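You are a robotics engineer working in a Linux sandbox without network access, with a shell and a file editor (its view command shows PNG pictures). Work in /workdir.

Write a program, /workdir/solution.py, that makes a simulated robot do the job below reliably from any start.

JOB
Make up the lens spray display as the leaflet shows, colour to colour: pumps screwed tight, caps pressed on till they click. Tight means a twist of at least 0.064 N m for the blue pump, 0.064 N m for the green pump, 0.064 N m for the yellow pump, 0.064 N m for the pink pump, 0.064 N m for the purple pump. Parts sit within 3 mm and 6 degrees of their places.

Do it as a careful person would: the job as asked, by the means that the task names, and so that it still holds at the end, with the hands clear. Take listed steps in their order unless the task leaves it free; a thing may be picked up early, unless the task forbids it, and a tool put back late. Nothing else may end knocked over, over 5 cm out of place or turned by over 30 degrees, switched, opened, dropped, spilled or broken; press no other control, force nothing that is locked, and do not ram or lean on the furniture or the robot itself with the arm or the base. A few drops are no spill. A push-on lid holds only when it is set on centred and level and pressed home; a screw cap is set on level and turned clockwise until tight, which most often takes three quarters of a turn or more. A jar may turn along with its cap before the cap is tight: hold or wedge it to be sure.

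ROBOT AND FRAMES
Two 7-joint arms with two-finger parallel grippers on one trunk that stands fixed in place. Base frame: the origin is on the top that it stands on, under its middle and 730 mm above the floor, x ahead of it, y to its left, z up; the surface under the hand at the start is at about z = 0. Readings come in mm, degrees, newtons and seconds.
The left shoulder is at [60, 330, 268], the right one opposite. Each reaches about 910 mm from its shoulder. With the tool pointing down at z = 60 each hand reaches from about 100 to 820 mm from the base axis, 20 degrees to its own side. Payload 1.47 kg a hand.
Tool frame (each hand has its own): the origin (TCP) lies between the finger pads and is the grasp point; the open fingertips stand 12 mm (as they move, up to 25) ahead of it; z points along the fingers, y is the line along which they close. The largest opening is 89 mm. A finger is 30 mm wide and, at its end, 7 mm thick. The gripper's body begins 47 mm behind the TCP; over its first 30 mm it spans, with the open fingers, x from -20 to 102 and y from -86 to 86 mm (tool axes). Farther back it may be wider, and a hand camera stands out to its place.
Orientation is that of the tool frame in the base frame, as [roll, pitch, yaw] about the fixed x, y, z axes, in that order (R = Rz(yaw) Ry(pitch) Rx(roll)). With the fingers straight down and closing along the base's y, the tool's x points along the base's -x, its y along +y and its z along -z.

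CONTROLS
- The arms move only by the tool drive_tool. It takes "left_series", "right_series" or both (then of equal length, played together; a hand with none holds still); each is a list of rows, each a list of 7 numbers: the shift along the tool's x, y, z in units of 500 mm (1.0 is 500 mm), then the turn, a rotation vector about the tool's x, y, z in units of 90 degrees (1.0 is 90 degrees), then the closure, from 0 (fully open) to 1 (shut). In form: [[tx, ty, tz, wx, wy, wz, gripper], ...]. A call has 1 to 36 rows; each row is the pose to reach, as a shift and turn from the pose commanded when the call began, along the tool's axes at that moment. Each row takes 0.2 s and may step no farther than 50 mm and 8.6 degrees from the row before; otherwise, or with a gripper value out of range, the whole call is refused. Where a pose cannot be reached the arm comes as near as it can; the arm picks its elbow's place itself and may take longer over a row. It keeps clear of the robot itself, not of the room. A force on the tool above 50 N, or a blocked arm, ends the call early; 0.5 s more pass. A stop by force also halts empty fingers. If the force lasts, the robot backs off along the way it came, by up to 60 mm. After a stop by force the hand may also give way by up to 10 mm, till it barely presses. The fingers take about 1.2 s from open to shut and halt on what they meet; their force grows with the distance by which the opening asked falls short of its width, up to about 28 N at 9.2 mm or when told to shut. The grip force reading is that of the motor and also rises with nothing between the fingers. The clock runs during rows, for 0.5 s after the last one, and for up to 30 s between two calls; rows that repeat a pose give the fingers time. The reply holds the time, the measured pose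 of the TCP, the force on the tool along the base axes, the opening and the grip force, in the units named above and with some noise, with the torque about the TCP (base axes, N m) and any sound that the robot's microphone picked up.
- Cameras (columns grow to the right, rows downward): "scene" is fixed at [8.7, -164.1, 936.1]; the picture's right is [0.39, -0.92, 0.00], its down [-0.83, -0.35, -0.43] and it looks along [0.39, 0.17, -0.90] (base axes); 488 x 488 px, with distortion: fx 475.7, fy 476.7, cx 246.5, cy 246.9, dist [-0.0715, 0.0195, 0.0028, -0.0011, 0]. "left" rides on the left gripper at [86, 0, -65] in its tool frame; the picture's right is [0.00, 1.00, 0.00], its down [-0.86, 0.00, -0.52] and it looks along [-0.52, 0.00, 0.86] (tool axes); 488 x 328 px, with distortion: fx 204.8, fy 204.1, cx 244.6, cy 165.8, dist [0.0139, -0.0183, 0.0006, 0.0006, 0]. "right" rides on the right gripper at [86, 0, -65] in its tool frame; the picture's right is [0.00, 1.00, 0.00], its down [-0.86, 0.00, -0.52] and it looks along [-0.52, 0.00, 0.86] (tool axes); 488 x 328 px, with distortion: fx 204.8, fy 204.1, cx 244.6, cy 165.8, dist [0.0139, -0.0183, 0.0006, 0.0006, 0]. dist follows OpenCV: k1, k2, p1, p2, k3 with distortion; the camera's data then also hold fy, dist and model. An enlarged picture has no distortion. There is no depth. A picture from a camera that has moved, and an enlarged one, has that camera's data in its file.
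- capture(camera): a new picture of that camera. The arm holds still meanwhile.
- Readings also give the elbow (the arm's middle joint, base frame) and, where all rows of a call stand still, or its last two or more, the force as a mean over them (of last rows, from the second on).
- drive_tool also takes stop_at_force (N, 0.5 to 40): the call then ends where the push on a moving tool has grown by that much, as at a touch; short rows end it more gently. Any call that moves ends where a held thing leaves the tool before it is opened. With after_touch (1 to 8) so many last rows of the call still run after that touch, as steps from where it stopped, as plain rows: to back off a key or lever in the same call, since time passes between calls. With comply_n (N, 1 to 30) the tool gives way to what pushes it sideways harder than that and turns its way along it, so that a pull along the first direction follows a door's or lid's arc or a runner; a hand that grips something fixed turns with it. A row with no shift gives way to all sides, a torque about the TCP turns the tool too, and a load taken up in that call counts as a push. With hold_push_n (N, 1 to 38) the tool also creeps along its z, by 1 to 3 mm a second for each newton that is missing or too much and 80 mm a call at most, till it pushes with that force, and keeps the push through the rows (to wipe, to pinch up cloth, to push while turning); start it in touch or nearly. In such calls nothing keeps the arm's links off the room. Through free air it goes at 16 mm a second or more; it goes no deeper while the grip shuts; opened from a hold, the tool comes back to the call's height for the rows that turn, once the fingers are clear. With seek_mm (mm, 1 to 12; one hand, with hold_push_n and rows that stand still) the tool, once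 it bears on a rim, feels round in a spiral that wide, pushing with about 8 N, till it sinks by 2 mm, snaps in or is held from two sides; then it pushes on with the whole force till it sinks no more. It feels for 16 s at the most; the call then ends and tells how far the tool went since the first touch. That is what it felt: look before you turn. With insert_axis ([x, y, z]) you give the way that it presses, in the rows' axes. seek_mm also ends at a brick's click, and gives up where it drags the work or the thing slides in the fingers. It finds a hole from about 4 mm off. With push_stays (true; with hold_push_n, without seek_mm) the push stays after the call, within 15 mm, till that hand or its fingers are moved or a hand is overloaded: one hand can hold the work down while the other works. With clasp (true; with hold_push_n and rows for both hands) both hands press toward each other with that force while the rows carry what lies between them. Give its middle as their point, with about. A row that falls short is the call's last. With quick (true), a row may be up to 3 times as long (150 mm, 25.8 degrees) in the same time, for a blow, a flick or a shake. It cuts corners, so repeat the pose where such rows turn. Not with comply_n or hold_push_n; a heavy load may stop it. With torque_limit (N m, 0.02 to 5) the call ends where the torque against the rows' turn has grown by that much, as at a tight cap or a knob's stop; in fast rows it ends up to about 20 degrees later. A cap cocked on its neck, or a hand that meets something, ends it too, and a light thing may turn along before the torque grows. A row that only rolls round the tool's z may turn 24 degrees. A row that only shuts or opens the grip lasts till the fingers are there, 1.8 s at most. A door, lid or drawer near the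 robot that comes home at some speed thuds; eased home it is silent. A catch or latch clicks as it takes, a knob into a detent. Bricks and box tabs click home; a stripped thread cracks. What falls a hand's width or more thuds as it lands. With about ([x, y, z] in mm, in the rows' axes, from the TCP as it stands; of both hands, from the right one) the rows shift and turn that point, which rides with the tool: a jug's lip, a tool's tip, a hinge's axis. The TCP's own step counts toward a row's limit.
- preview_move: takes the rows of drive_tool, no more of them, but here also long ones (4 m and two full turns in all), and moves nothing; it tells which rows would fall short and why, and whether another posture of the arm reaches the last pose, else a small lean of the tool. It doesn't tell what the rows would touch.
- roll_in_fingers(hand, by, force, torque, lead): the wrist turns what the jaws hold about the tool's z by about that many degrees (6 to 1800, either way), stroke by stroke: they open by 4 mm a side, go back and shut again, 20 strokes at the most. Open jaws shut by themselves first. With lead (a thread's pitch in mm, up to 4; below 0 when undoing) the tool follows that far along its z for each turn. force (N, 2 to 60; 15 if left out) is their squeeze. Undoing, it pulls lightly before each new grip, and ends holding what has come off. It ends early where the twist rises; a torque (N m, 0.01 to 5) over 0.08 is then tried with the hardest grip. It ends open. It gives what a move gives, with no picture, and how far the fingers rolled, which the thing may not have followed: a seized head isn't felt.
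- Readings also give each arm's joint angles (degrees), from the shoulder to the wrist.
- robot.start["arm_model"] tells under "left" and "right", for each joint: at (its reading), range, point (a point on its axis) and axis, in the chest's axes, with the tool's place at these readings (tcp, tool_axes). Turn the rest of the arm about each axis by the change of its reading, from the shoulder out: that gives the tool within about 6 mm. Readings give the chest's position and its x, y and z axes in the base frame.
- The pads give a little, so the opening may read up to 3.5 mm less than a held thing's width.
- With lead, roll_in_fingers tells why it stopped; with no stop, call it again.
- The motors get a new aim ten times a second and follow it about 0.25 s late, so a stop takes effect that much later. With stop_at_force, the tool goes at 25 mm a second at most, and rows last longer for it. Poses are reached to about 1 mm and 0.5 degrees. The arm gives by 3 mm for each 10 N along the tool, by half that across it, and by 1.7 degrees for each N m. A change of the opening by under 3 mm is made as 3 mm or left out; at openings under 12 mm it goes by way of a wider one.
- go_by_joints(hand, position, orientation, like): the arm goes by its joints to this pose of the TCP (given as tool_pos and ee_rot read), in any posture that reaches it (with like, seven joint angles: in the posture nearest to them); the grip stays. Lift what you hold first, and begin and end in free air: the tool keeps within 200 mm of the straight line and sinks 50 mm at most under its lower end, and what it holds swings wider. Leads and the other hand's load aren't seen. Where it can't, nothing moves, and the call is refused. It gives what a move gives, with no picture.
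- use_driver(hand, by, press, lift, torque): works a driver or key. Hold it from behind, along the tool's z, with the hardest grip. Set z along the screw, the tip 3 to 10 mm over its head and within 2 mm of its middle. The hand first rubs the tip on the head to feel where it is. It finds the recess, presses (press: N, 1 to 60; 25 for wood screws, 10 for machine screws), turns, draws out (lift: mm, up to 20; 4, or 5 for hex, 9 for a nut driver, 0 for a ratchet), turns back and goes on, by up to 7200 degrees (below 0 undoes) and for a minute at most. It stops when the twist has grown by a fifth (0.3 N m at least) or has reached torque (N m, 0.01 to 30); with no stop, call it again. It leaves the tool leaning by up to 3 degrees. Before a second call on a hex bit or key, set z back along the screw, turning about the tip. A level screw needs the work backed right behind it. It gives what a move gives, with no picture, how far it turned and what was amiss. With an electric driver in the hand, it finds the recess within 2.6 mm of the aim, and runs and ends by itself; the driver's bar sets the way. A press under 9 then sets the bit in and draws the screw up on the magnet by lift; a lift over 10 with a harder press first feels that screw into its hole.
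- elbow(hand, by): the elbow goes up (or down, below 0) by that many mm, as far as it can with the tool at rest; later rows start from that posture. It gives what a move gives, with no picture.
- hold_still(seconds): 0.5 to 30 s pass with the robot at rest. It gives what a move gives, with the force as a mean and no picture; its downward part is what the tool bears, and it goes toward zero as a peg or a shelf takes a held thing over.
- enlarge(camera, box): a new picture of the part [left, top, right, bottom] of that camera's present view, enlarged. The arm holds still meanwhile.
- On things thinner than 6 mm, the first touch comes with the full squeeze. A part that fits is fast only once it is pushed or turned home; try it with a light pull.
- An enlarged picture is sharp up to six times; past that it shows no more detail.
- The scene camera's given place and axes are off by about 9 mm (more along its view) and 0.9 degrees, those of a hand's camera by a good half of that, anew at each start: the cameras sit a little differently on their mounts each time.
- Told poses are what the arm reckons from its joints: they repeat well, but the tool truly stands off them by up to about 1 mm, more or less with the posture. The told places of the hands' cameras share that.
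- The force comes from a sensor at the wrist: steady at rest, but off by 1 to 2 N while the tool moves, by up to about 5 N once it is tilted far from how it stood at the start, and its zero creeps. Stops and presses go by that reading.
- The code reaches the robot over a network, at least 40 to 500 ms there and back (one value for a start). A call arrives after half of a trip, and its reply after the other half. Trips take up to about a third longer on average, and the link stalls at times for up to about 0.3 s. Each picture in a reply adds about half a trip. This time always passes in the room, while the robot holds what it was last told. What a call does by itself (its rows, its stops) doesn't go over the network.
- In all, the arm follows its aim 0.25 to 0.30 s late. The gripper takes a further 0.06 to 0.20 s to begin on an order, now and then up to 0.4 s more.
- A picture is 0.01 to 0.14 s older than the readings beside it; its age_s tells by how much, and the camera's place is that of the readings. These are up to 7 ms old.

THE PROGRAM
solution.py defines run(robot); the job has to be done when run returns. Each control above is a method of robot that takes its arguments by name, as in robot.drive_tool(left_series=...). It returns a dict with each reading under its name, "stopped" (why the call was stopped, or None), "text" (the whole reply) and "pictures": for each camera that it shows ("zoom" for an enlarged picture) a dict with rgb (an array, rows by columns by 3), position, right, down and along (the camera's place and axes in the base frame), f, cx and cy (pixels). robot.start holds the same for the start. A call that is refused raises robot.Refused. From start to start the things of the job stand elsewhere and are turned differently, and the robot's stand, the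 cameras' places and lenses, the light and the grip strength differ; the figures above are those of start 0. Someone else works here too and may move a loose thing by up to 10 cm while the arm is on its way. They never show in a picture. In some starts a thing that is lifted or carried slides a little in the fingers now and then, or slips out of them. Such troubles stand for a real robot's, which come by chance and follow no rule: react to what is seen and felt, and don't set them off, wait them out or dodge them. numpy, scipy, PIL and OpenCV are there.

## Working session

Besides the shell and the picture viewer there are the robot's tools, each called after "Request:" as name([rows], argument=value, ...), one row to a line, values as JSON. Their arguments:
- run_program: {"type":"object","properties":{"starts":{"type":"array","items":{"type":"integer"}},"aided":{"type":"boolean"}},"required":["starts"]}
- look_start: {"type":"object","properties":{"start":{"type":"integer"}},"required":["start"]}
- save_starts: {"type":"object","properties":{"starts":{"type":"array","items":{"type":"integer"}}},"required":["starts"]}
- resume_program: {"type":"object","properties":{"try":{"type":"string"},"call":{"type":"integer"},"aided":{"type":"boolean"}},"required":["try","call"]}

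Start 0 reads:
t: 0.0
left_tool_pos: [505.6, 56.5, 344.6]
left_ee_rot: [180.0, -0.1, -179.9]
left_contact_force: [0.0, 0.0, 0.0]
left_moment: [0.0, 0.0, 0.0]
left_gripper_width: 88.7
left_gripper_force: 0.1
left_joint angles: [8.2, 10.2, 26.4, 86.5, -4.5, 84.5, -145.2]
left_elbow: [154.0, 293.0, 548.0]
right_tool_pos: [494.5, -289.7, 253.6]
right_ee_rot: [-180.0, 0.0, -179.9]
right_contact_force: [0.0, 0.0, 0.0]
right_moment: [0.0, 0.0, 0.0]
right_gripper_width: 88.7
right_gripper_force: 0.1
right_joint angles: [79.9, -21.2, -66.6, 119.9, -20.7, 70.1, -157.9]
right_elbow: [91.8, -424.0, 548.9]
chest position: [0.1, -0.1, 268.1]
chest axes: [[1.0, 0.0004, 0.0], [-0.0004, 1.0, 0.0], [0.0, 0.0, 1.0]]
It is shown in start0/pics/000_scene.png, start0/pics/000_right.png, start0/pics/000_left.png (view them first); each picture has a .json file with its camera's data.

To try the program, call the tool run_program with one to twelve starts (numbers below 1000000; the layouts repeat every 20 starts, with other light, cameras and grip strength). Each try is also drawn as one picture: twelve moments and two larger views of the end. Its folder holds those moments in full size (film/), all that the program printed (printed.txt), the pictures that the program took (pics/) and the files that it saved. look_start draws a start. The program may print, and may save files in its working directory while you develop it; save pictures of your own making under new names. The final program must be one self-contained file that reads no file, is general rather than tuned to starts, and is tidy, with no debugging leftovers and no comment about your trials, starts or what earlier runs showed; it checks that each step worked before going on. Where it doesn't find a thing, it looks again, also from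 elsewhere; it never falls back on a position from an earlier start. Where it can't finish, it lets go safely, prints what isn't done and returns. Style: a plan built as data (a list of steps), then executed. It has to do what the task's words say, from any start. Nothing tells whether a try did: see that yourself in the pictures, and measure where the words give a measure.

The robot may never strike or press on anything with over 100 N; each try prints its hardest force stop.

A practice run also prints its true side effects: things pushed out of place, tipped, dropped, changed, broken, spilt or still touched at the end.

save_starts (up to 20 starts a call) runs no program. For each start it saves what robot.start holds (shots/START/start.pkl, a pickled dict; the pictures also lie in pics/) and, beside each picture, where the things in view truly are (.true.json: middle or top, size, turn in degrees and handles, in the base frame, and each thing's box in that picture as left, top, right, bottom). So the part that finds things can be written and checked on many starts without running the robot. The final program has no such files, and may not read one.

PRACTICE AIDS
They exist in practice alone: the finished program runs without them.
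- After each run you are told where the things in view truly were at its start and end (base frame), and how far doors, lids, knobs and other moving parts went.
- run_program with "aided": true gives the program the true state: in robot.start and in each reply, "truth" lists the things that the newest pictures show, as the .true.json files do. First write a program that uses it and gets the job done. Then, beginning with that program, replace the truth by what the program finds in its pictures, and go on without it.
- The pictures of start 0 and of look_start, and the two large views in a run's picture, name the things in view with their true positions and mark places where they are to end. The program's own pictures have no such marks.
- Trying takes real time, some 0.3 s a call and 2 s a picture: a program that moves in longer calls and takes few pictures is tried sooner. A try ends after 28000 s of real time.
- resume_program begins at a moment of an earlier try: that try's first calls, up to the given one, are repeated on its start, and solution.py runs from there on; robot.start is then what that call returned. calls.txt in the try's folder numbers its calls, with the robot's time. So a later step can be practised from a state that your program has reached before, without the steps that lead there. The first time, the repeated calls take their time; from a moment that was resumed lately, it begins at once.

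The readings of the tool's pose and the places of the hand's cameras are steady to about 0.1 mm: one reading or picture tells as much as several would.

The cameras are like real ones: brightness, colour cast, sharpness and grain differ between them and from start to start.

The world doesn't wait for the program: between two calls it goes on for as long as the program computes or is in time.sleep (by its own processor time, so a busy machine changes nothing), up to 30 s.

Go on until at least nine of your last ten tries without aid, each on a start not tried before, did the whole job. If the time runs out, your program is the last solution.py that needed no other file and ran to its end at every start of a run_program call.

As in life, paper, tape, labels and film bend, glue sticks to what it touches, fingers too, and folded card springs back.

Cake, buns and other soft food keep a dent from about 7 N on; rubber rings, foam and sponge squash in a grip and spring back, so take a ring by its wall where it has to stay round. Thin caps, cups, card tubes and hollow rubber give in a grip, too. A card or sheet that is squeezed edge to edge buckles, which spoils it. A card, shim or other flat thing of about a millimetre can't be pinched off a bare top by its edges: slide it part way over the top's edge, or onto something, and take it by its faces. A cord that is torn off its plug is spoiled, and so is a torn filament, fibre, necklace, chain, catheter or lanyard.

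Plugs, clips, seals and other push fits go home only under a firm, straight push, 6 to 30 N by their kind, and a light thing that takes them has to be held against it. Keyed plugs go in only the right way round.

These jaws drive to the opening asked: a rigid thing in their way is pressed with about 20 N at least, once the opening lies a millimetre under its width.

```bash
cd /workdir; ls -laR . | head -50; cat start0/pics/*.json
```

```text
.:
total 16
drwxr-xr-x  4 agent agent 4096 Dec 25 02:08 .
drwxr-xr-x 22 root  root  4096 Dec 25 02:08 ..
drwxr-xr-x  2 agent agent 4096 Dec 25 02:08 pics
drwxr-xr-x  3 agent agent 4096 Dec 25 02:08 start0

./pics:
total 8
drwxr-xr-x 2 agent agent 4096 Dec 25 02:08 .
drwxr-xr-x 4 agent agent 4096 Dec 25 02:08 ..

./start0:
total 12
drwxr-xr-x 3 agent agent 4096 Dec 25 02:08 .
drwxr-xr-x 4 agent agent 4096 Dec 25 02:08 ..
drwxr-xr-x 2 agent agent 4096 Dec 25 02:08 pics

./start0/pics:
total 776
drwxr-xr-x 2 agent agent   4096 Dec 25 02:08 .
drwxr-xr-x 3 agent agent   4096 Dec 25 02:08 ..
-rw-r--r-- 1 agent agent    269 Jan  1  1970 000_left.json
-rw-r--r-- 1 agent agent 221332 Jan  1  1970 000_left.png
-rw-r--r-- 1 agent agent    271 Jan  1  1970 000_right.json
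-rw-r--r-- 1 agent agent 223831 Jan  1  1970 000_right.png
-rw-r--r-- 1 agent agent    273 Jan  1  1970 000_scene.json
-rw-r--r-- 1 agent agent 323500 Jan  1  1970 000_scene.png
{"position": [418.9, 56.5, 409.9], "right": [-0.0017, 1.0, 0.0013], "down": [0.8568, 0.0008, 0.5157], "along": [0.5157, 0.0019, -0.8568], "f": 204.8, "cx": 244.6, "cy": 165.8, "fy": 204.1, "dist": [0.0139, -0.0183, 0.0006, 0.0006, 0], "model": "radial", "age_s": 0.119}{"position": [408.3, -289.9, 318.1], "right": [-0.0018, 1.0, 0.0005], "down": [0.8557, 0.0013, 0.5175], "along": [0.5175, 0.0013, -0.8557], "f": 204.8, "cx": 244.6, "cy": 165.8, "fy": 204.1, "dist": [0.0139, -0.0183, 0.0006, 0.0006, 0], "model": "radial", "age_s": 0.113}{"position": [8.7, -164.1, 936.1], "right": [0.3866, -0.9222, 0.0], "down": [-0.8338, -0.3495, -0.4274], "along": [0.3942, 0.1652, -0.9041], "f": 475.7, "cx": 246.5, "cy": 246.9, "fy": 476.7, "dist": [-0.0715, 0.0195, 0.0028, -0.0011, 0], "model": "radial", "age_s": 0.125}
```

View /workdir/start0/pics/000_scene.png

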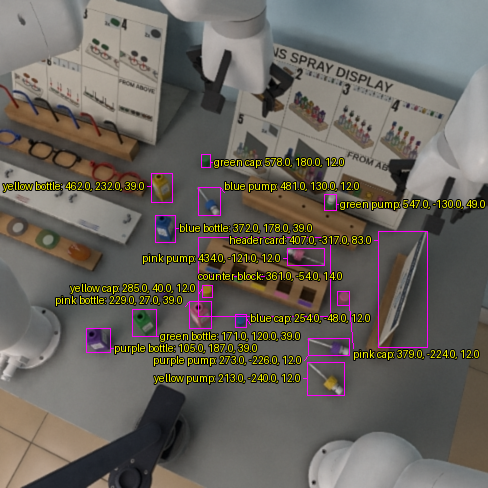

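View /workdir/start0/pics/000_right.png

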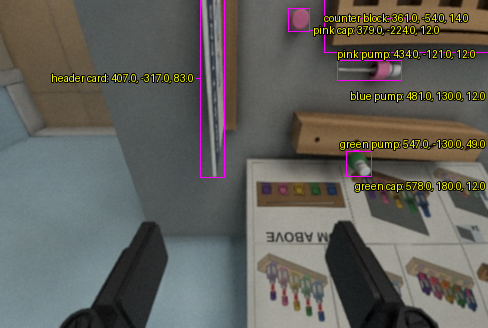

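View /workdir/start0/pics/000_left.png

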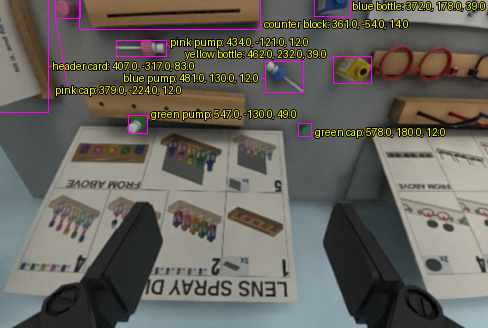

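Request:
save_starts(starts=[0,1,2,3,4,5,6,7,8,9,10,11,12,13,14,15,16,17,18,19])

```text
shots/0: start.pkl, pics/000_scene.true.json, pics/000_right.true.json, pics/000_left.true.json
shots/1: start.pkl, pics/000_scene.true.json, pics/000_right.true.json, pics/000_left.true.json
shots/2: start.pkl, pics/000_scene.true.json, pics/000_right.true.json, pics/000_left.true.json
shots/3: start.pkl, pics/000_scene.true.json, pics/000_right.true.json, pics/000_left.true.json
shots/4: start.pkl, pics/000_scene.true.json, pics/000_right.true.json, pics/000_left.true.json
shots/5: start.pkl, pics/000_scene.true.json, pics/000_right.true.json, pics/000_left.true.json
shots/6: start.pkl, pics/000_scene.true.json, pics/000_right.true.json, pics/000_left.true.json
shots/7: start.pkl, pics/000_scene.true.json, pics/000_right.true.json, pics/000_left.true.json
shots/8: start.pkl, pics/000_scene.true.json, pics/000_right.true.json, pics/000_left.true.json
shots/9: start.pkl, pics/000_scene.true.json, pics/000_right.true.json, pics/000_left.true.json
shots/10: start.pkl, pics/000_scene.true.json, pics/000_right.true.json, pics/000_left.true.json
shots/11: start.pkl, pics/000_scene.true.json, pics/000_right.true.json, pics/000_left.true.json
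shots/12: start.pkl, pics/000_scene.true.json, pics/000_right.true.json, pics/000_left.true.json
shots/13: start.pkl, pics/000_scene.true.json, pics/000_right.true.json, pics/000_left.true.json
shots/14: start.pkl, pics/000_scene.true.json, pics/000_right.true.json, pics/000_left.true.json
shots/15: start.pkl, pics/000_scene.true.json, pics/000_right.true.json, pics/000_left.true.json
shots/16: start.pkl, pics/000_scene.true.json, pics/000_right.true.json, pics/000_left.true.json
shots/17: start.pkl, pics/000_scene.true.json, pics/000_right.true.json, pics/000_left.true.json
shots/18: start.pkl, pics/000_scene.true.json, pics/000_right.true.json, pics/000_left.true.json
shots/19: start.pkl, pics/000_scene.true.json, pics/000_right.true.json, pics/000_left.true.json
```

```bash
cd /workdir; nproc; free -g; python3 -V; python3 -c "import cv2,scipy,numpy,PIL;print(cv2.__version__,scipy.__version__,numpy.__version__,PIL.__version__)"; pip list 2>/dev/null; which gcc g++ cc
```

```text
2
               total        used        free      shared  buff/cache   available
Mem:               3           0           3           0           0           3
Swap:              0           0           0
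Python 3.13.15
4.12.0 1.16.1 2.3.5 12.3.0which: no gcc in (/usr/local/sbin:/usr/local/bin:/usr/sbin:/usr/bin:/sbin:/bin)
which: no g++ in (/usr/local/sbin:/usr/local/bin:/usr/sbin:/usr/bin:/sbin:/bin)
which: no cc in (/usr/local/sbin:/usr/local/bin:/usr/sbin:/usr/bin:/sbin:/bin)
```

```bash
cd /workdir; ls shots/0 shots/0/pics; cat shots/0/pics/000_scene.true.json; echo; python3 -c "
import pickle
s=pickle.load(open('shots/0/start.pkl','rb'))
for k,v in s.items():
    if k=='pictures':
        for c,p in v.items(): print(c,{a:(b if a!='rgb' else b.shape) for a,b in p.items()})
    else: print(k,repr(v))
"
```

```text
shots/0:
pics
start.pkl

shots/0/pics:
000_left.json
000_left.png
000_left.true.json
000_right.json
000_right.png
000_right.true.json
000_scene.json
000_scene.png
000_scene.true.json
{"time_s": 0.0, "things": [{"name": "counter block", "centre": [361.0, -54.0, 14.0], "size": [260.0, 80.0, 28.0], "yaw": -88.0, "tilt": 0, "foot_top_z": [0.0, 28.0], "box": [198, 237, 330, 316]}, {"name": "blue bottle", "centre": [372.0, 178.0, 39.0], "size": [28.0, 28.0, 77.0], "yaw": -83.0, "tilt": 0, "foot_top_z": [0.0, 77.0], "box": [155, 215, 175, 242]}, {"name": "green bottle", "centre": [171.0, 120.0, 39.0], "size": [28.0, 28.0, 77.0], "yaw": 62.0, "tilt": 0, "foot_top_z": [0.0, 77.0], "box": [132, 309, 156, 336]}, {"name": "yellow bottle", "centre": [462.0, 232.0, 39.0], "size": [28.0, 28.0, 77.0], "yaw": -27.0, "tilt": 0, "foot_top_z": [0.0, 77.0], "box": [151, 173, 172, 202]}, {"name": "pink bottle", "centre": [229.0, 27.0, 39.0], "size": [28.0, 28.0, 77.0], "yaw": -25.0, "tilt": 0, "foot_top_z": [0.0, 77.0], "box": [189, 301, 211, 328]}, {"name": "purple bottle", "centre": [105.0, 187.0, 39.0], "size": [28.0, 28.0, 77.0], "yaw": -146.0, "tilt": 0, "foot_top_z": [0.0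, 77.0], "box": [86, 328, 110, 352]}, {"name": "header card", "centre": [407.0, -317.0, 83.0], "size": [200.0, 3.0, 160.0], "yaw": -1.0, "tilt": 2, "foot_top_z": [3.0, 163.0], "box": [378, 231, 427, 347]}, {"name": "blue pump", "centre": [481.0, 130.0, 12.0], "size": [23.0, 23.0, 82.0], "yaw": -123.0, "tilt": 90, "foot_top_z": [0.0, 23.0], "box": [198, 187, 220, 215]}, {"name": "blue cap", "centre": [254.0, -48.0, 12.0], "size": [20.0, 20.0, 24.0], "yaw": 97.0, "tilt": 0, "foot_top_z": [0.0, 24.0], "box": [235, 314, 246, 327]}, {"name": "green pump", "centre": [547.0, -130.0, 49.0], "size": [23.0, 23.0, 82.0], "yaw": 108.0, "tilt": 3, "foot_top_z": [7.0, 91.0], "box": [324, 194, 336, 210]}, {"name": "green cap", "centre": [578.0, 180.0, 12.0], "size": [20.0, 20.0, 24.0], "yaw": 113.0, "tilt": 0, "foot_top_z": [0.0, 24.0], "box": [201, 154, 210, 167]}, {"name": "yellow pump", "centre": [213.0, -240.0, 12.0], "size": [23.0, 23.0, 82.0], "yaw": -111.0, "tilt": 90, "foot_top_z": [0.0, 23.0], "box": [307, 362, 344, 395]}, {"name": "yellow cap", "centre": [285.0, 40.0, 12.0], "size": [20.0, 20.0, 24.0], "yaw": -141.0, "tilt": 0, "foot_top_z": [0.0, 24.0], "box": [202, 285, 212, 297]}, {"name": "pink pump", "centre": [434.0, -121.0, 12.0], "size": [23.0, 23.0, 82.0], "yaw": 89.0, "tilt": 90, "foot_top_z": [0.0, 23.0], "box": [287, 248, 324, 265]}, {"name": "pink cap", "centre": [379.0, -224.0, 12.0], "size": [20.0, 20.0, 24.0], "yaw": 127.0, "tilt": 0, "foot_top_z": [0.0, 24.0], "box": [337, 291, 349, 305]}, {"name": "purple pump", "centre": [273.0, -226.0, 12.0], "size": [23.0, 23.0, 82.0], "yaw": -86.0, "tilt": 90, "foot_top_z": [0.0, 23.0], "box": [308, 338, 349, 355]}]}
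stopped None
text 't: 0.0\nleft_tool_pos: [505.6, 56.5, 344.6]\nleft_ee_rot: [180.0, -0.1, -179.9]\nleft_contact_force: [0.0, 0.0, 0.0]\nleft_moment: [0.0, 0.0, 0.0]\nleft_gripper_width: 88.7\nleft_gripper_force: 0.1\nleft_joint angles: [8.2, 10.2, 26.4, 86.5, -4.5, 84.5, -145.2]\nleft_elbow: [154.0, 293.0, 548.0]\nright_tool_pos: [494.5, -289.7, 253.6]\nright_ee_rot: [-180.0, 0.0, -179.9]\nright_contact_force: [0.0, 0.0, 0.0]\nright_moment: [0.0, 0.0, 0.0]\nright_gripper_width: 88.7\nright_gripper_force: 0.1\nright_joint angles: [79.9, -21.2, -66.6, 119.9, -20.7, 70.1, -157.9]\nright_elbow: [91.8, -424.0, 548.9]\nchest position: [0.1, -0.1, 268.1]\nchest axes: [[1.0, 0.0004, 0.0], [-0.0004, 1.0, 0.0], [0.0, 0.0, 1.0]]'
t 0.0
left_tool_pos [505.6, 56.5, 344.6]
left_ee_rot [180.0, -0.1, -179.9]
left_contact_force [0.0, 0.0, 0.0]
left_moment [0.0, 0.0, 0.0]
left_gripper_width 88.7
left_gripper_force 0.1
left_joint angles [8.2, 10.2, 26.4, 86.5, -4.5, 84.5, -145.2]
left_elbow [154.0, 293.0, 548.0]
right_tool_pos [494.5, -289.7, 253.6]
right_ee_rot [-180.0, 0.0, -179.9]
right_contact_force [0.0, 0.0, 0.0]
right_moment [0.0, 0.0, 0.0]
right_gripper_width 88.7
right_gripper_force 0.1
right_joint angles [79.9, -21.2, -66.6, 119.9, -20.7, 70.1, -157.9]
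right_elbow [91.8, -424.0, 548.9]
chest position [0.1, -0.1, 268.1]
chest axes [[1.0, 0.0004, 0.0], [-0.0004, 1.0, 0.0], [0.0, 0.0, 1.0]]
scene {'position': array([   8.7, -164.1,  936.1]), 'right': array([ 0.3866, -0.9222,  0.    ]), 'down': array([-0.8338, -0.3495, -0.4274]), 'along': array([ 0.3942,  0.1652, -0.9041]), 'f': 475.7, 'cx': 246.5, 'cy': 246.9, 'fy': 476.7, 'dist': array([-0.0715,  0.0195,  0.0028, -0.0011,  0.    ]), 'model': 'radial', 'age_s': 0.125, 'rgb': (488, 488, 3)}
right {'position': array([ 408.3, -289.9,  318.1]), 'right': array([-1.8e-03,  1.0e+00,  5.0e-04]), 'down': array([0.8557, 0.0013, 0.5175]), 'along': array([ 0.5175,  0.0013, -0.8557]), 'f': 204.8, 'cx': 244.6, 'cy': 165.8, 'fy': 204.1, 'dist': array([ 0.0139, -0.0183,  0.0006,  0.0006,  0.    ]), 'model': 'radial', 'age_s': 0.113, 'rgb': (328, 488, 3)}
left {'position': array([418.9,  56.5, 409.9]), 'right': array([-0.0017,  1.    ,  0.0013]), 'down': array([8.568e-01, 8.000e-04, 5.157e-01]), 'along': array([ 0.5157,  0.0019, -0.8568]), 'f': 204.8, 'cx': 244.6, 'cy': 165.8, 'fy': 204.1, 'dist': array([ 0.0139, -0.0183,  0.0006,  0.0006,  0.    ]), 'model': 'radial', 'age_s': 0.119, 'rgb': (328, 488, 3)}
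arm_model {'left': {'at': [8.21, 10.18, 26.42, 86.49, -4.52, 84.47, -145.23], 'range': [[-175.0, 175.0], [-116.0, 118.0], [-175.0, 175.0], [-3.0, 181.0], [-175.0, 175.0], [-95.0, 178.0], [-175.0, 175.0]], 'point': [[60.0, 330.0, 0.0], [60.0, 330.0, 0.0], [111.3, 322.6, 288.4], [153.7, 292.9, 280.1], [443.6, 99.5, 323.5], [443.6, 99.5, 323.5], [505.9, 56.3, 226.4]], 'axis': [[0.0, 0.0, -1.0], [0.1429, 0.9897, 0.0], [-0.1749, 0.0253, -0.9843], [0.5614, 0.8238, -0.0786], [-0.818, 0.5668, 0.0977], [0.5695, 0.822, -0.0002], [0.0013, -0.0006, 1.0]], 'slides': [False, False, False, False, False, False, False], 'tcp': [505.8, 56.3, 76.6], 'tool_axes': [[-1.0, -0.001, 0.0013], [-0.001, 1.0, 0.0006], [-0.0013, 0.0006, -1.0]]}, 'right': {'at': [79.89, -21.2, -66.58, 119.9, -20.69, 70.09, -157.93], 'range': [[-175.0, 175.0], [-116.0, 118.0], [-175.0, 175.0], [-3.0, 181.0], [-175.0, 175.0], [-95.0, 178.0], [-175.0, 175.0]], 'point': [[60.0, -330.0, 0.0], [60.0, -330.0, 0.0], [41.4, -434.3, 273.2], [92.2, -423.6, 280.8], [423.8, -318.4, 232.5], [423.8, -318.4, 232.5], [494.2, -289.8, 135.5]], 'axis': [[0.0, 0.0, 1.0], [-0.9845, 0.1756, 0.0], [-0.0635, -0.356, 0.9323], [-0.241, 0.912, 0.3318], [0.8712, 0.354, -0.3401], [-0.3766, 0.9264, -0.0005], [0.0007, -0.0002, -1.0]], 'slides': [False, False, False, False, False, False, False], 'tcp': [494.3, -289.9, -14.3], 'tool_axes': [[-1.0, -0.001, -0.0007], [-0.001, 1.0, -0.0002], [0.0007, -0.0002, -1.0]]}}
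```

```bash
cd /workdir; python3 -c "
from PIL import Image
for g in range(4):
    W=Image.new('RGB',(488*3,488*2))
    for i in range(6):
        n=g*6+i
        if n<20: W.paste(Image.open(f'shots/{n}/pics/000_scene.png'),((i%3)*488,(i//3)*488))
    W.save(f'pics/m{g}.png')
"
```

```text
(no output)
```

View /workdir/pics/m0.png

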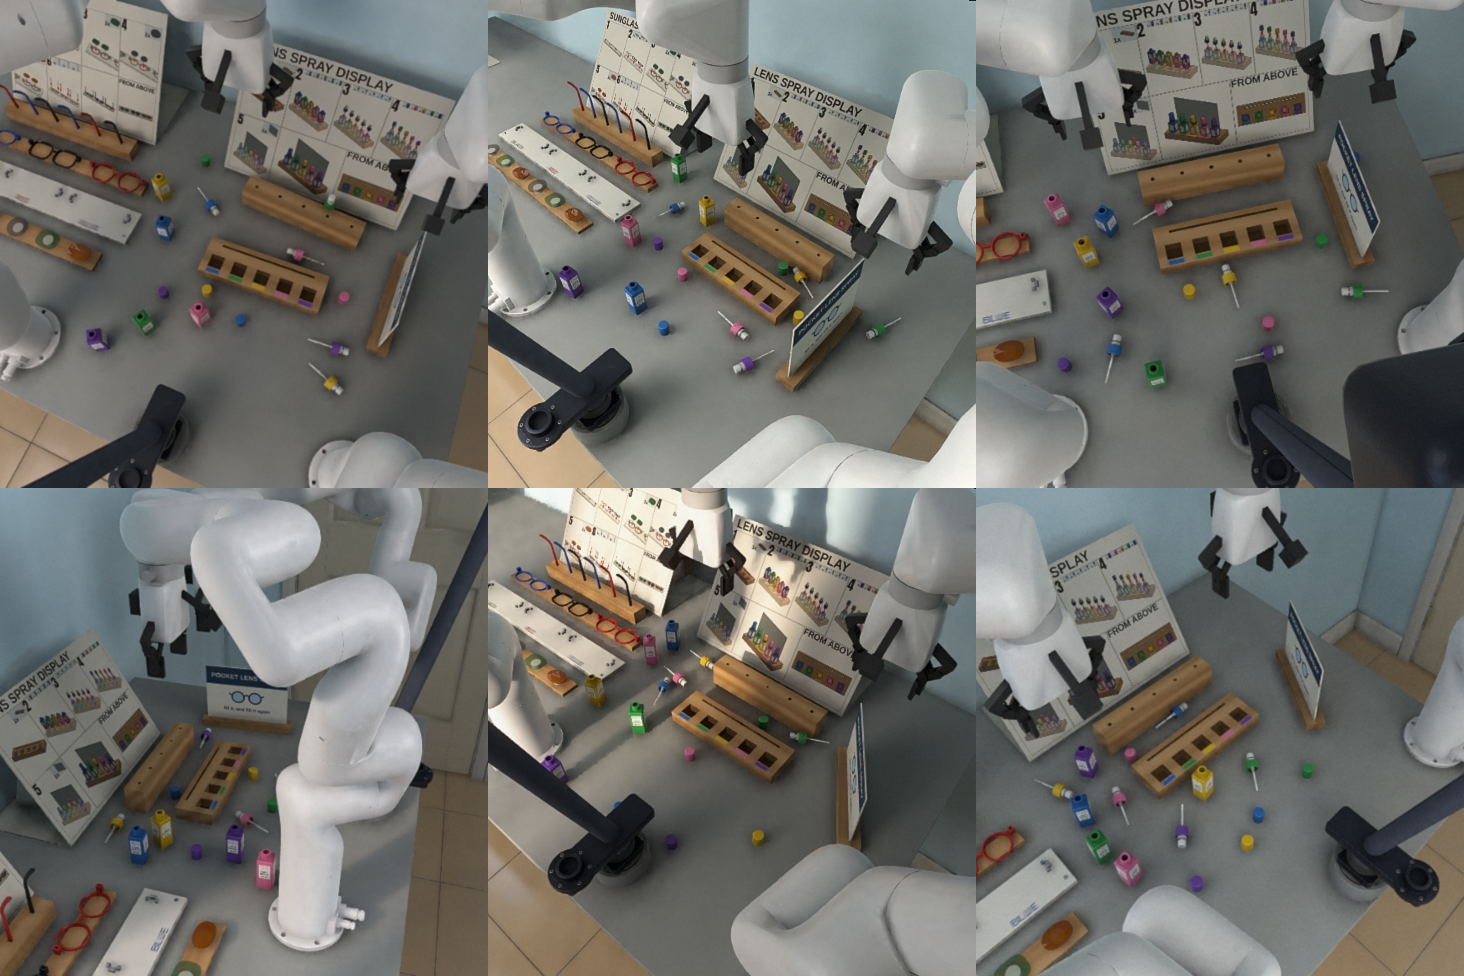

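View /workdir/pics/m1.png

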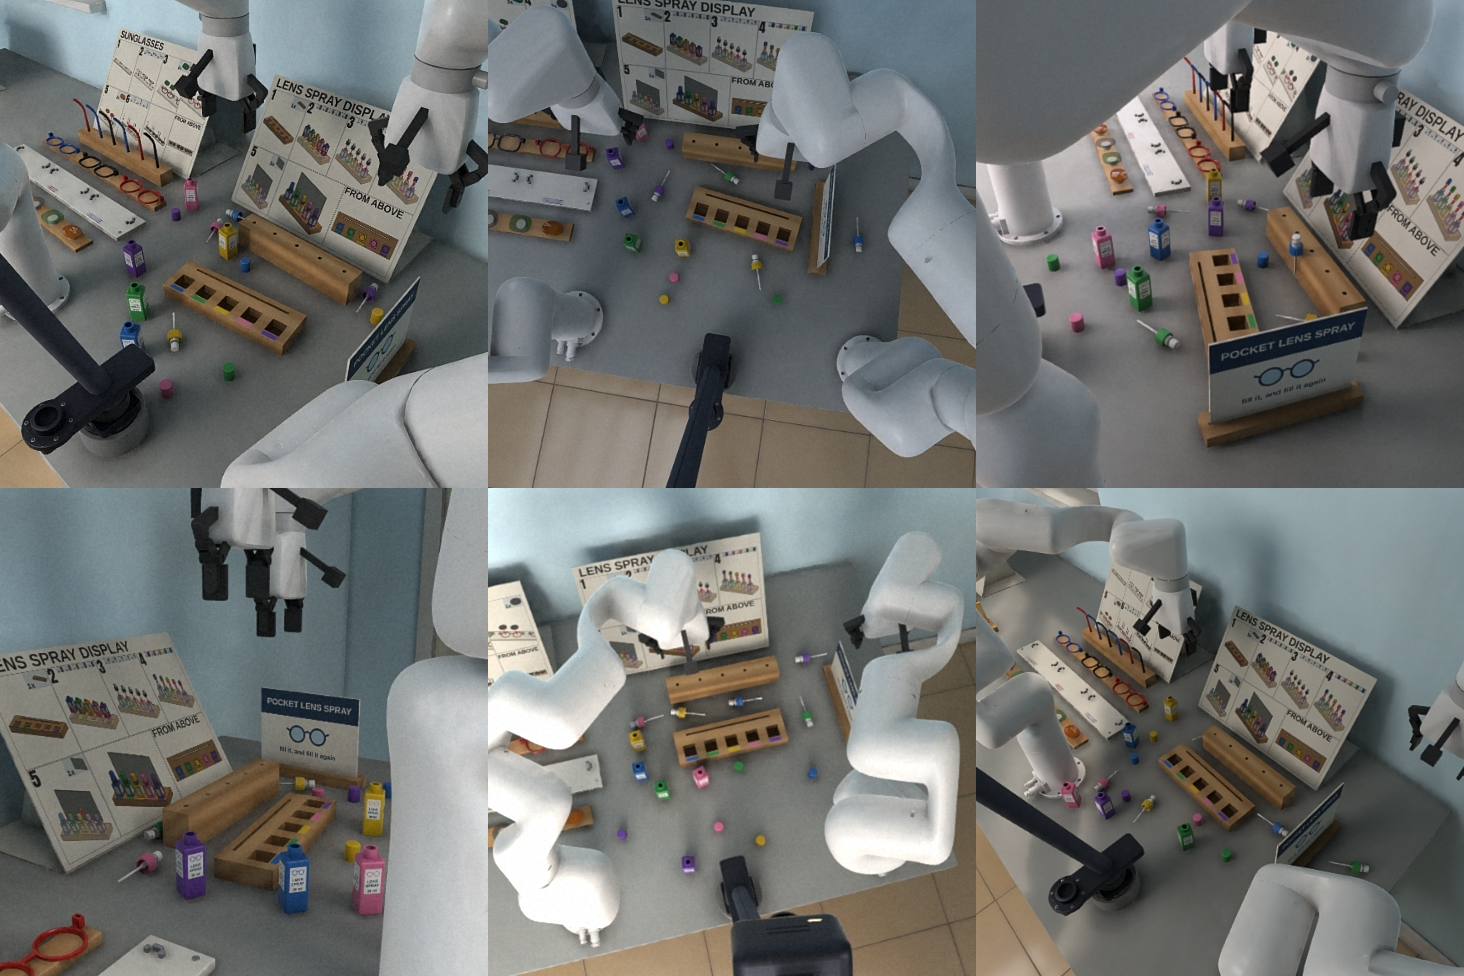

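```bash
cd /workdir; cat > truth.py <<'E'
import json,pickle,glob
def truth(n):
    d={}
    for f in glob.glob(f'shots/{n}/pics/*.true.json'):
        for t in json.load(open(f))['things']: d[t['name']]=t
    return d
if __name__=='__main__':
  for n in range(20):
    d=truth(n); s=pickle.load(open(f'shots/{n}/start.pkl','rb'))
    print('---',n,s['left_tool_pos'],s['right_tool_pos'],s['chest position'], s['pictures']['scene']['position'])
    print('; '.join(f"{k}:{[int(x) for x in t['centre']]} y{t['yaw']:.0f} t{t['tilt']}"+(str(t['size']) if 'block' in k or 'card' in k or k=='blue bottle' else '') for k,t in sorted(d.items(),key=lambda kv:kv[0].split()[::-1])))
E
python3 truth.py
```

```text
--- 0 [505.6, 56.5, 344.6] [494.5, -289.7, 253.6] [0.1, -0.1, 268.1] [   8.7 -164.1  936.1]
counter block:[361, -54, 14] y-88 t0[260.0, 80.0, 28.0]; blue bottle:[372, 178, 39] y-83 t0[28.0, 28.0, 77.0]; green bottle:[171, 120, 39] y62 t0; pink bottle:[229, 27, 39] y-25 t0; purple bottle:[105, 187, 39] y-146 t0; yellow bottle:[462, 232, 39] y-27 t0; blue cap:[254, -48, 12] y97 t0; green cap:[578, 180, 12] y113 t0; pink cap:[379, -224, 12] y127 t0; yellow cap:[285, 40, 12] y-141 t0; header card:[407, -317, 83] y-1 t2[200.0, 3.0, 160.0]; blue pump:[481, 130, 12] y-123 t90; green pump:[547, -130, 49] y108 t3; pink pump:[434, -121, 12] y89 t90; purple pump:[273, -226, 12] y-86 t90; yellow pump:[213, -240, 12] y-111 t90
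--- 1 [386.8, 58.8, 299.3] [429.4, -239.6, 244.6] [0.1, 0.1, 268.1] [-100.6 -393.1  764.1]
counter block:[380, 20, 14] y-90 t0[260.0, 80.0, 28.0]; blue bottle:[191, 122, 39] y-5 t0[28.0, 28.0, 77.0]; green bottle:[530, 355, 39] y-2 t0; pink bottle:[304, 272, 39] y-84 t0; purple bottle:[129, 251, 39] y7 t0; yellow bottle:[462, 190, 39] y77 t0; blue cap:[189, 42, 12] y-174 t0; green cap:[458, -37, 12] y167 t0; pink cap:[306, 111, 12] y-148 t0; yellow cap:[379, -136, 12] y-88 t0; header card:[363, -199, 83] y-1 t2[200.0, 3.0, 160.0]; blue pump:[421, 277, 12] y-13 t90; green pump:[474, -274, 12] y160 t90; pink pump:[283, -49, 12] y-96 t90; purple pump:[252, -131, 12] y161 t90; yellow pump:[457, -93, 12] y63 t90
--- 2 [438.7, 146.7, 272.5] [403.1, -227.2, 302.4] [0.1, 0.2, 267.9] [-108.9   93.5  971.7]
counter block:[330, -30, 14] y-90 t0[260.0, 80.0, 28.0]; blue bottle:[401, 178, 39] y44 t0[28.0, 28.0, 77.0]; green bottle:[108, 142, 39] y-178 t0; pink bottle:[445, 262, 39] y110 t0; purple bottle:[246, 195, 39] y-147 t0; yellow bottle:[348, 221, 39] y-76 t0; blue cap:[436, -311, 12] y51 t0; green cap:[281, -195, 12] y25 t0; pink cap:[154, -59, 12] y90 t0; yellow cap:[243, 59, 12] y-6 t0; header card:[330, -253, 83] y0 t2[200.0, 3.0, 160.0]; blue pump:[156, 211, 12] y-24 t90; green pump:[171, -241, 12] y77 t90; pink pump:[410, 94, 12] y-69 t90; purple pump:[106, -30, 12] y-89 t90; yellow pump:[234, -15, 12] y3 t90
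--- 3 [369.6, 128.8, 344.8] [413.4, -208.0, 287.3] [-0.1, -0.1, 267.8] [-36.1 998.5 791.5]
counter block:[330, 20, 14] y-90 t0[260.0, 80.0, 28.0]; blue bottle:[387, 279, 39] y5 t0[28.0, 28.0, 77.0]; pink bottle:[147, 270, 39] y3 t0; purple bottle:[218, 225, 39] y-178 t0; yellow bottle:[364, 226, 39] y-116 t0; blue cap:[397, 86, 12] y85 t0; green cap:[190, 69, 12] y-118 t0; purple cap:[289, 241, 12] y-51 t0; yellow cap:[259, -25, 12] y-135 t0; header card:[336, -229, 83] y5 t2[200.0, 3.0, 160.0]; card holder:[336, -231, 10] y5 t0[220.0, 40.0, 20.0]; pump holder:[455, 20, 28] y-90 t0; leaflet:[624, 80, 133] y-90 t0; pink pump:[213, 132, 12] y-26 t90; purple pump:[411, -128, 12] y-84 t90; yellow pump:[468, 229, 12] y-86 t90
--- 4 [432.1, 165.9, 272.7] [406.5, -221.0, 277.6] [-0.1, 0.0, 268.2] [-170.9 -369.9  807.4]
counter block:[330, 20, 14] y-90 t0[260.0, 80.0, 28.0]; blue bottle:[465, 310, 39] y-60 t0[28.0, 28.0, 77.0]; green bottle:[229, 186, 39] y128 t0; pink bottle:[395, 315, 39] y44 t0; purple bottle:[35, 213, 39] y-88 t0; yellow bottle:[225, 315, 39] y-72 t0; blue cap:[65, 71, 12] y-33 t0; green cap:[400, -11, 12] y70 t0; pink cap:[239, 54, 12] y-45 t0; yellow cap:[179, -162, 12] y-48 t0; header card:[355, -241, 83] y31 t2[200.0, 3.0, 160.0]; blue pump:[329, 219, 11] y113 t90; green pump:[425, -111, 12] y146 t90; pink pump:[386, 232, 11] y-9 t90; purple pump:[499, 44, 12] y90 t90; yellow pump:[467, 220, 12] y-97 t90
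--- 5 [390.8, 247.0, 301.9] [380.0, -93.3, 347.4] [-0.0, -0.0, 268.0] [-97.6 409.  855.7]
counter block:[380, 20, 14] y-90 t0[260.0, 80.0, 28.0]; blue bottle:[399, 271, 39] y64 t0[28.0, 28.0, 77.0]; green bottle:[323, 291, 39] y85 t0; pink bottle:[260, 280, 39] y-81 t0; purple bottle:[480, 207, 39] y-59 t0; yellow bottle:[296, 82, 39] y-170 t0; blue cap:[189, 48, 12] y18 t0; green cap:[189, -86, 12] y-73 t0; pink cap:[448, 131, 12] y65 t0; yellow cap:[165, 100, 12] y13 t0; header card:[343, -235, 83] y-31 t2[200.0, 3.0, 160.0]; blue pump:[468, 12, 12] y-88 t90; green pump:[258, -11, 12] y-36 t90; pink pump:[371, 212, 12] y-20 t90; purple pump:[269, 158, 12] y138 t90; yellow pump:[492, 279, 12] y-158 t90
--- 6 [430.2, 170.4, 285.3] [417.7, -200.5, 302.8] [0.0, -0.1, 268.1] [-148.4 -406.3  666.8]
counter block:[287, 33, 14] y-82 t0[260.0, 80.0, 28.0]; blue bottle:[102, 81, 39] y-53 t0[28.0, 28.0, 77.0]; green bottle:[165, 146, 39] y-54 t0; pink bottle:[458, 324, 39] y-140 t0; purple bottle:[233, 244, 39] y4 t0; yellow bottle:[392, 145, 39] y-7 t0; blue cap:[384, 90, 12] y137 t0; green cap:[178, -63, 12] y90 t0; pink cap:[90, -14, 12] y38 t0; yellow cap:[440, -176, 12] y-112 t0; header card:[315, -243, 83] y2 t2[200.0, 3.0, 160.0]; blue pump:[494, 201, 12] y97 t90; green pump:[497, 114, 11] y-20 t90; pink pump:[417, 213, 12] y24 t90; purple pump:[464, -138, 11] y-82 t90; yellow pump:[177, 67, 12] y-130 t90
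--- 7 [389.4, 251.5, 302.9] [384.5, -73.2, 317.0] [-0.0, -0.2, 267.9] [  60.6  -33.9 1052.2]
counter block:[348, -13, 14] y-99 t0[260.0, 80.0, 28.0]; blue bottle:[327, 263, 39] y31 t0[28.0, 28.0, 77.0]; green bottle:[247, 228, 39] y174 t0; pink bottle:[524, 270, 39] y47 t0; purple bottle:[444, 312, 39] y-160 t0; yellow bottle:[253, 113, 39] y8 t0; blue cap:[510, -158, 12] y151 t0; green cap:[171, -116, 12] y-96 t0; pink cap:[186, 123, 12] y52 t0; yellow cap:[133, 136, 12] y-140 t0; header card:[355, -192, 83] y2 t2[200.0, 3.0, 160.0]; blue pump:[352, -284, 12] y-171 t90; green pump:[454, 50, 12] y-117 t90; pink pump:[568, -167, 12] y-93 t90; purple pump:[401, 194, 12] y164 t90; yellow pump:[227, -63, 12] y17 t90
--- 8 [418.7, 197.8, 274.1] [444.2, -129.8, 252.8] [0.1, -0.0, 267.9] [ 109.6 -610.5  634.4]
counter block:[336, -18, 14] y80 t0[260.0, 80.0, 28.0]; blue bottle:[278, 159, 39] y-56 t0[28.0, 28.0, 77.0]; green bottle:[216, 45, 39] y-68 t0; pink bottle:[180, 168, 39] y11 t0; purple bottle:[395, 192, 39] y155 t0; yellow bottle:[425, 292, 39] y169 t0; blue cap:[442, 74, 12] y-125 t0; green cap:[91, 186, 12] y-6 t0; pink cap:[111, 27, 12] y-170 t0; yellow cap:[479, -161, 12] y-22 t0; header card:[345, -217, 83] y-2 t2[200.0, 3.0, 160.0]; blue pump:[479, 26, 49] y-74 t4; green pump:[222, -33, 12] y-58 t90; pink pump:[325, 276, 12] y155 t90; purple pump:[496, 232, 12] y136 t90; yellow pump:[441, -82, 12] y-34 t90
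--- 9 [365.6, 141.6, 352.9] [444.3, -129.3, 285.6] [-0.0, -0.0, 268.0] [-13.1 776.7 381.1]
counter block:[337, 64, 14] y-85 t0[260.0, 80.0, 28.0]; blue bottle:[249, 211, 39] y134 t0[28.0, 28.0, 77.0]; pink bottle:[174, 171, 39] y127 t0; purple bottle:[368, 243, 39] y-120 t0; yellow bottle:[237, -37, 39] y15 t0; blue cap:[263, -199, 12] y173 t0; green cap:[214, -158, 12] y-55 t0; pink cap:[358, -112, 12] y15 t0; purple cap:[308, -150, 12] y-114 t0; yellow cap:[233, 60, 12] y-104 t0; header card:[426, -215, 83] y-3 t2[200.0, 3.0, 160.0]; card holder:[426, -217, 10] y-3 t0[220.0, 40.0, 20.0]; blue pump:[492, -148, 12] y-26 t90; green pump:[495, 122, 12] y81 t90; pink pump:[448, 242, 12] y-88 t90; yellow pump:[423, -144, 12] y-152 t90
--- 10 [493.9, 0.4, 259.9] [397.1, -376.9, 322.3] [-0.2, 0.1, 268.1] [-101.3   37.3 1383.6]
counter block:[360, -66, 14] y-89 t0[260.0, 80.0, 28.0]; blue bottle:[321, 156, 39] y178 t0[28.0, 28.0, 77.0]; green bottle:[267, 115, 39] y-92 t0; pink bottle:[276, 24, 39] y-165 t0; purple bottle:[90, 91, 39] y-98 t0; yellow bottle:[395, 149, 39] y6 t0; blue cap:[232, -232, 12] y72 t0; green cap:[287, -68, 12] y99 t0; pink cap:[160, 9, 12] y127 t0; yellow cap:[108, -75, 12] y-156 t0; header card:[379, -350, 83] y1 t2[200.0, 3.0, 160.0]; blue pump:[446, -123, 12] y85 t90; green pump:[386, -258, 12] y-178 t90; pink pump:[450, 119, 12] y95 t90; purple pump:[523, -311, 12] y89 t90; yellow pump:[445, 19, 12] y71 t90
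--- 11 [429.4, 285.2, 248.3] [549.8, -330.3, 247.6] [-0.0, 0.1, 268.0] [ -83.8 -403.9  849.8]
counter block:[300, 57, 14] y-91 t0[260.0, 80.0, 28.0]; blue bottle:[256, 294, 39] y-61 t0[28.0, 28.0, 77.0]; green bottle:[170, -27, 39] y71 t0; pink bottle:[46, 238, 39] y-43 t0; purple bottle:[88, 160, 39] y-178 t0; yellow bottle:[394, 297, 39] y97 t0; blue cap:[227, 241, 12] y121 t0; green cap:[211, -111, 12] y176 t0; pink cap:[224, -4, 12] y1 t0; yellow cap:[307, 268, 12] y26 t0; header card:[336, -217, 83] y0 t2[200.0, 3.0, 160.0]; blue pump:[337, -128, 12] y-84 t90; green pump:[379, -306, 12] y-56 t90; pink pump:[141, 235, 12] y-171 t90; purple pump:[411, 176, 12] y-19 t90; yellow pump:[152, 103, 12] y17 t90
--- 12 [366.9, 136.3, 305.3] [362.7, -147.5, 330.0] [-0.0, 0.1, 268.1] [  75.7   32.2 1015.4]
counter block:[413, -85, 14] y-89 t0[260.0, 80.0, 28.0]; blue bottle:[384, 135, 39] y97 t0[28.0, 28.0, 77.0]; green bottle:[302, 109, 39] y82 t0; pink bottle:[323, 34, 39] y-87 t0; purple bottle:[193, 215, 39] y-27 t0; yellow bottle:[476, 235, 39] y-10 t0; blue cap:[159, -140, 12] y162 t0; green cap:[478, 154, 12] y-14 t0; pink cap:[238, -56, 12] y-131 t0; yellow cap:[223, 64, 12] y129 t0; header card:[272, -308, 83] y-3 t2[200.0, 3.0, 160.0]; blue pump:[511, -280, 12] y162 t90; green pump:[555, 77, 12] y-123 t90; pink pump:[547, -42, 12] y-103 t90; purple pump:[176, 38, 12] y114 t90; yellow pump:[294, -152, 12] y-125 t90
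--- 13 [426.4, 179.9, 284.2] [362.1, -149.6, 328.5] [0.0, 0.1, 267.9] [-197.5 -419.2  750. ]
counter block:[402, 15, 14] y-93 t0[260.0, 80.0, 28.0]; blue bottle:[324, 267, 39] y134 t0[28.0, 28.0, 77.0]; green bottle:[502, 201, 39] y-10 t0; pink bottle:[267, 261, 39] y161 t0; purple bottle:[498, 300, 39] y-147 t0; yellow bottle:[166, 160, 39] y122 t0; blue cap:[294, 55, 12] y161 t0; green cap:[240, -221, 12] y130 t0; pink cap:[233, -115, 12] y152 t0; yellow cap:[262, 5, 12] y71 t0; header card:[396, -205, 83] y-18 t2[200.0, 3.0, 160.0]; blue pump:[316, -51, 12] y-104 t90; green pump:[425, 217, 12] y109 t90; pink pump:[339, 207, 12] y-51 t90; purple pump:[143, -83, 12] y15 t90; yellow pump:[189, 52, 12] y-40 t90
--- 14 [386.9, 59.7, 339.5] [401.9, -230.0, 303.1] [-0.2, -0.1, 267.9] [ -59.4 -168.7  959.9]
counter block:[395, -73, 14] y-91 t0[260.0, 80.0, 28.0]; blue bottle:[264, 138, 39] y72 t0[28.0, 28.0, 77.0]; green bottle:[329, 149, 39] y38 t0; pink bottle:[214, 213, 39] y-72 t0; purple bottle:[270, -167, 39] y-73 t0; yellow bottle:[201, 142, 39] y-149 t0; blue cap:[296, 199, 12] y48 t0; green cap:[424, 155, 12] y164 t0; pink cap:[544, -269, 12] y67 t0; purple cap:[185, -113, 12] y15 t0; yellow cap:[363, 89, 12] y-74 t0; header card:[334, -247, 83] y4 t2[200.0, 3.0, 160.0]; blue pump:[257, -4, 12] y12 t90; green pump:[488, 120, 12] y45 t90; purple pump:[388, -369, 12] y-28 t90; yellow pump:[491, -292, 12] y80 t90
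--- 15 [388.7, 48.0, 311.6] [496.3, -438.7, 287.4] [-0.1, 0.1, 267.8] [ 95.  620.5 712.9]
counter block:[384, -121, 14] y-88 t0[260.0, 80.0, 28.0]; blue bottle:[311, 146, 39] y-130 t0[28.0, 28.0, 77.0]; green bottle:[267, 244, 39] y72 t0; pink bottle:[278, 32, 39] y154 t0; purple bottle:[145, 63, 39] y10 t0; yellow bottle:[125, 190, 39] y-13 t0; blue cap:[127, -24, 12] y31 t0; green cap:[309, -20, 12] y-157 t0; pink cap:[460, -244, 12] y24 t0; yellow cap:[249, -175, 12] y153 t0; header card:[437, -303, 83] y0 t2[200.0, 3.0, 160.0]; blue pump:[303, 100, 12] y0 t90; green pump:[262, -99, 12] y-98 t90; pink pump:[213, 164, 12] y145 t90; purple pump:[458, 35, 12] y91 t90; yellow pump:[536, -126, 49] y57 t0
--- 16 [379.1, 100.7, 349.2] [399.7, -232.9, 311.5] [-0.1, 0.0, 268.0] [101.9 703.9 663.6]
counter block:[331, 2, 14] y-91 t0[260.0, 80.0, 28.0]; blue bottle:[382, 208, 39] y159 t0[28.0, 28.0, 77.0]; green bottle:[220, -44, 39] y-46 t0; pink bottle:[140, -32, 39] y-172 t0; purple bottle:[202, 314, 39] y-50 t0; yellow bottle:[317, 201, 39] y35 t0; blue cap:[112, 39, 12] y106 t0; green cap:[256, 60, 12] y-86 t0; pink cap:[209, 264, 12] y-34 t0; yellow cap:[199, -107, 12] y-154 t0; header card:[399, -230, 83] y-9 t2[200.0, 3.0, 160.0]; blue pump:[454, 219, 12] y71 t90; green pump:[221, -196, 12] y-22 t90; pink pump:[408, -36, 12] y83 t90; purple pump:[235, 200, 12] y-14 t90; yellow pump:[207, 37, 12] y101 t90
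--- 17 [461.5, -35.4, 223.5] [430.3, -474.9, 260.3] [-0.1, 0.1, 268.0] [-87.7  -9.5 780.3]
counter block:[376, -64, 14] y-90 t0[260.0, 80.0, 28.0]; blue bottle:[203, 74, 39] y-10 t0[28.0, 28.0, 77.0]; green bottle:[261, 21, 39] y171 t0; pink bottle:[276, -129, 39] y72 t0; purple bottle:[167, 220, 39] y-170 t0; yellow bottle:[376, 146, 39] y-55 t0; blue cap:[230, -42, 12] y38 t0; green cap:[308, 80, 12] y-10 t0; pink cap:[294, -40, 12] y104 t0; yellow cap:[184, -249, 12] y-125 t0; header card:[380, -303, 83] y0 t2[200.0, 3.0, 160.0]; blue pump:[544, -250, 12] y97 t90; green pump:[199, -331, 12] y-20 t90; pink pump:[498, 122, 12] y102 t90; purple pump:[310, -245, 12] y-171 t90; yellow pump:[443, 220, 12] y23 t90
--- 18 [429.4, 173.8, 280.1] [419.0, -196.4, 293.2] [-0.0, -0.0, 268.2] [-236.8 -580.4 1065.3]
counter block:[389, 43, 14] y-75 t0[260.0, 80.0, 28.0]; blue bottle:[537, 190, 39] y-111 t0[28.0, 28.0, 77.0]; green bottle:[168, 7, 39] y27 t0; pink bottle:[266, 268, 39] y-6 t0; purple bottle:[456, 240, 39] y58 t0; yellow bottle:[284, 131, 39] y-11 t0; blue cap:[256, 217, 12] y51 t0; green cap:[488, 342, 12] y-145 t0; pink cap:[208, 234, 12] y74 t0; yellow cap:[382, 263, 12] y70 t0; header card:[285, -221, 83] y-31 t2[200.0, 3.0, 160.0]; blue pump:[524, 295, 12] y-2 t90; green pump:[263, -22, 12] y-170 t90; pink pump:[505, 130, 49] y-90 t0; purple pump:[461, -170, 12] y-109 t90; yellow pump:[541, -78, 11] y3 t90
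--- 19 [451.0, 103.9, 259.9] [347.7, -179.8, 347.2] [0.1, -0.2, 267.9] [ 94.3 659.6 614.2]
counter block:[346, -41, 14] y-96 t0[260.0, 80.0, 28.0]; blue bottle:[124, 179, 39] y-99 t0[28.0, 28.0, 77.0]; green bottle:[127, 60, 39] y-78 t0; pink bottle:[219, 171, 39] y-3 t0; purple bottle:[218, -15, 39] y-69 t0; yellow bottle:[476, 250, 39] y-140 t0; blue cap:[264, -42, 12] y7 t0; green cap:[519, 158, 12] y115 t0; pink cap:[266, 58, 12] y-179 t0; yellow cap:[453, -100, 12] y132 t0; header card:[460, -254, 83] y-5 t2[200.0, 3.0, 160.0]; blue pump:[396, 149, 12] y90 t90; green pump:[297, -292, 12] y-171 t90; pink pump:[293, 151, 12] y-90 t90; purple pump:[451, 36, 12] y80 t90; yellow pump:[449, -168, 12] y-140 t90
```

```bash
cd /workdir; cat > solution.py <<'E'
def run(robot):
    for box in ([120,0,340,220],[130,10,240,120],[220,0,330,110],[130,80,240,190],[220,70,330,180],[170,180,330,300],[60,170,160,270],[330,100,440,280]):
        r=robot.enlarge(camera="scene",box=box)
        print(r['text'])
        print({k:(v if k!='rgb' else v.shape) for k,v in r['pictures']['zoom'].items()})
    print([a for a in dir(robot)])
    print(robot.start.get('truth'))
E
```

```text
(no output)
```

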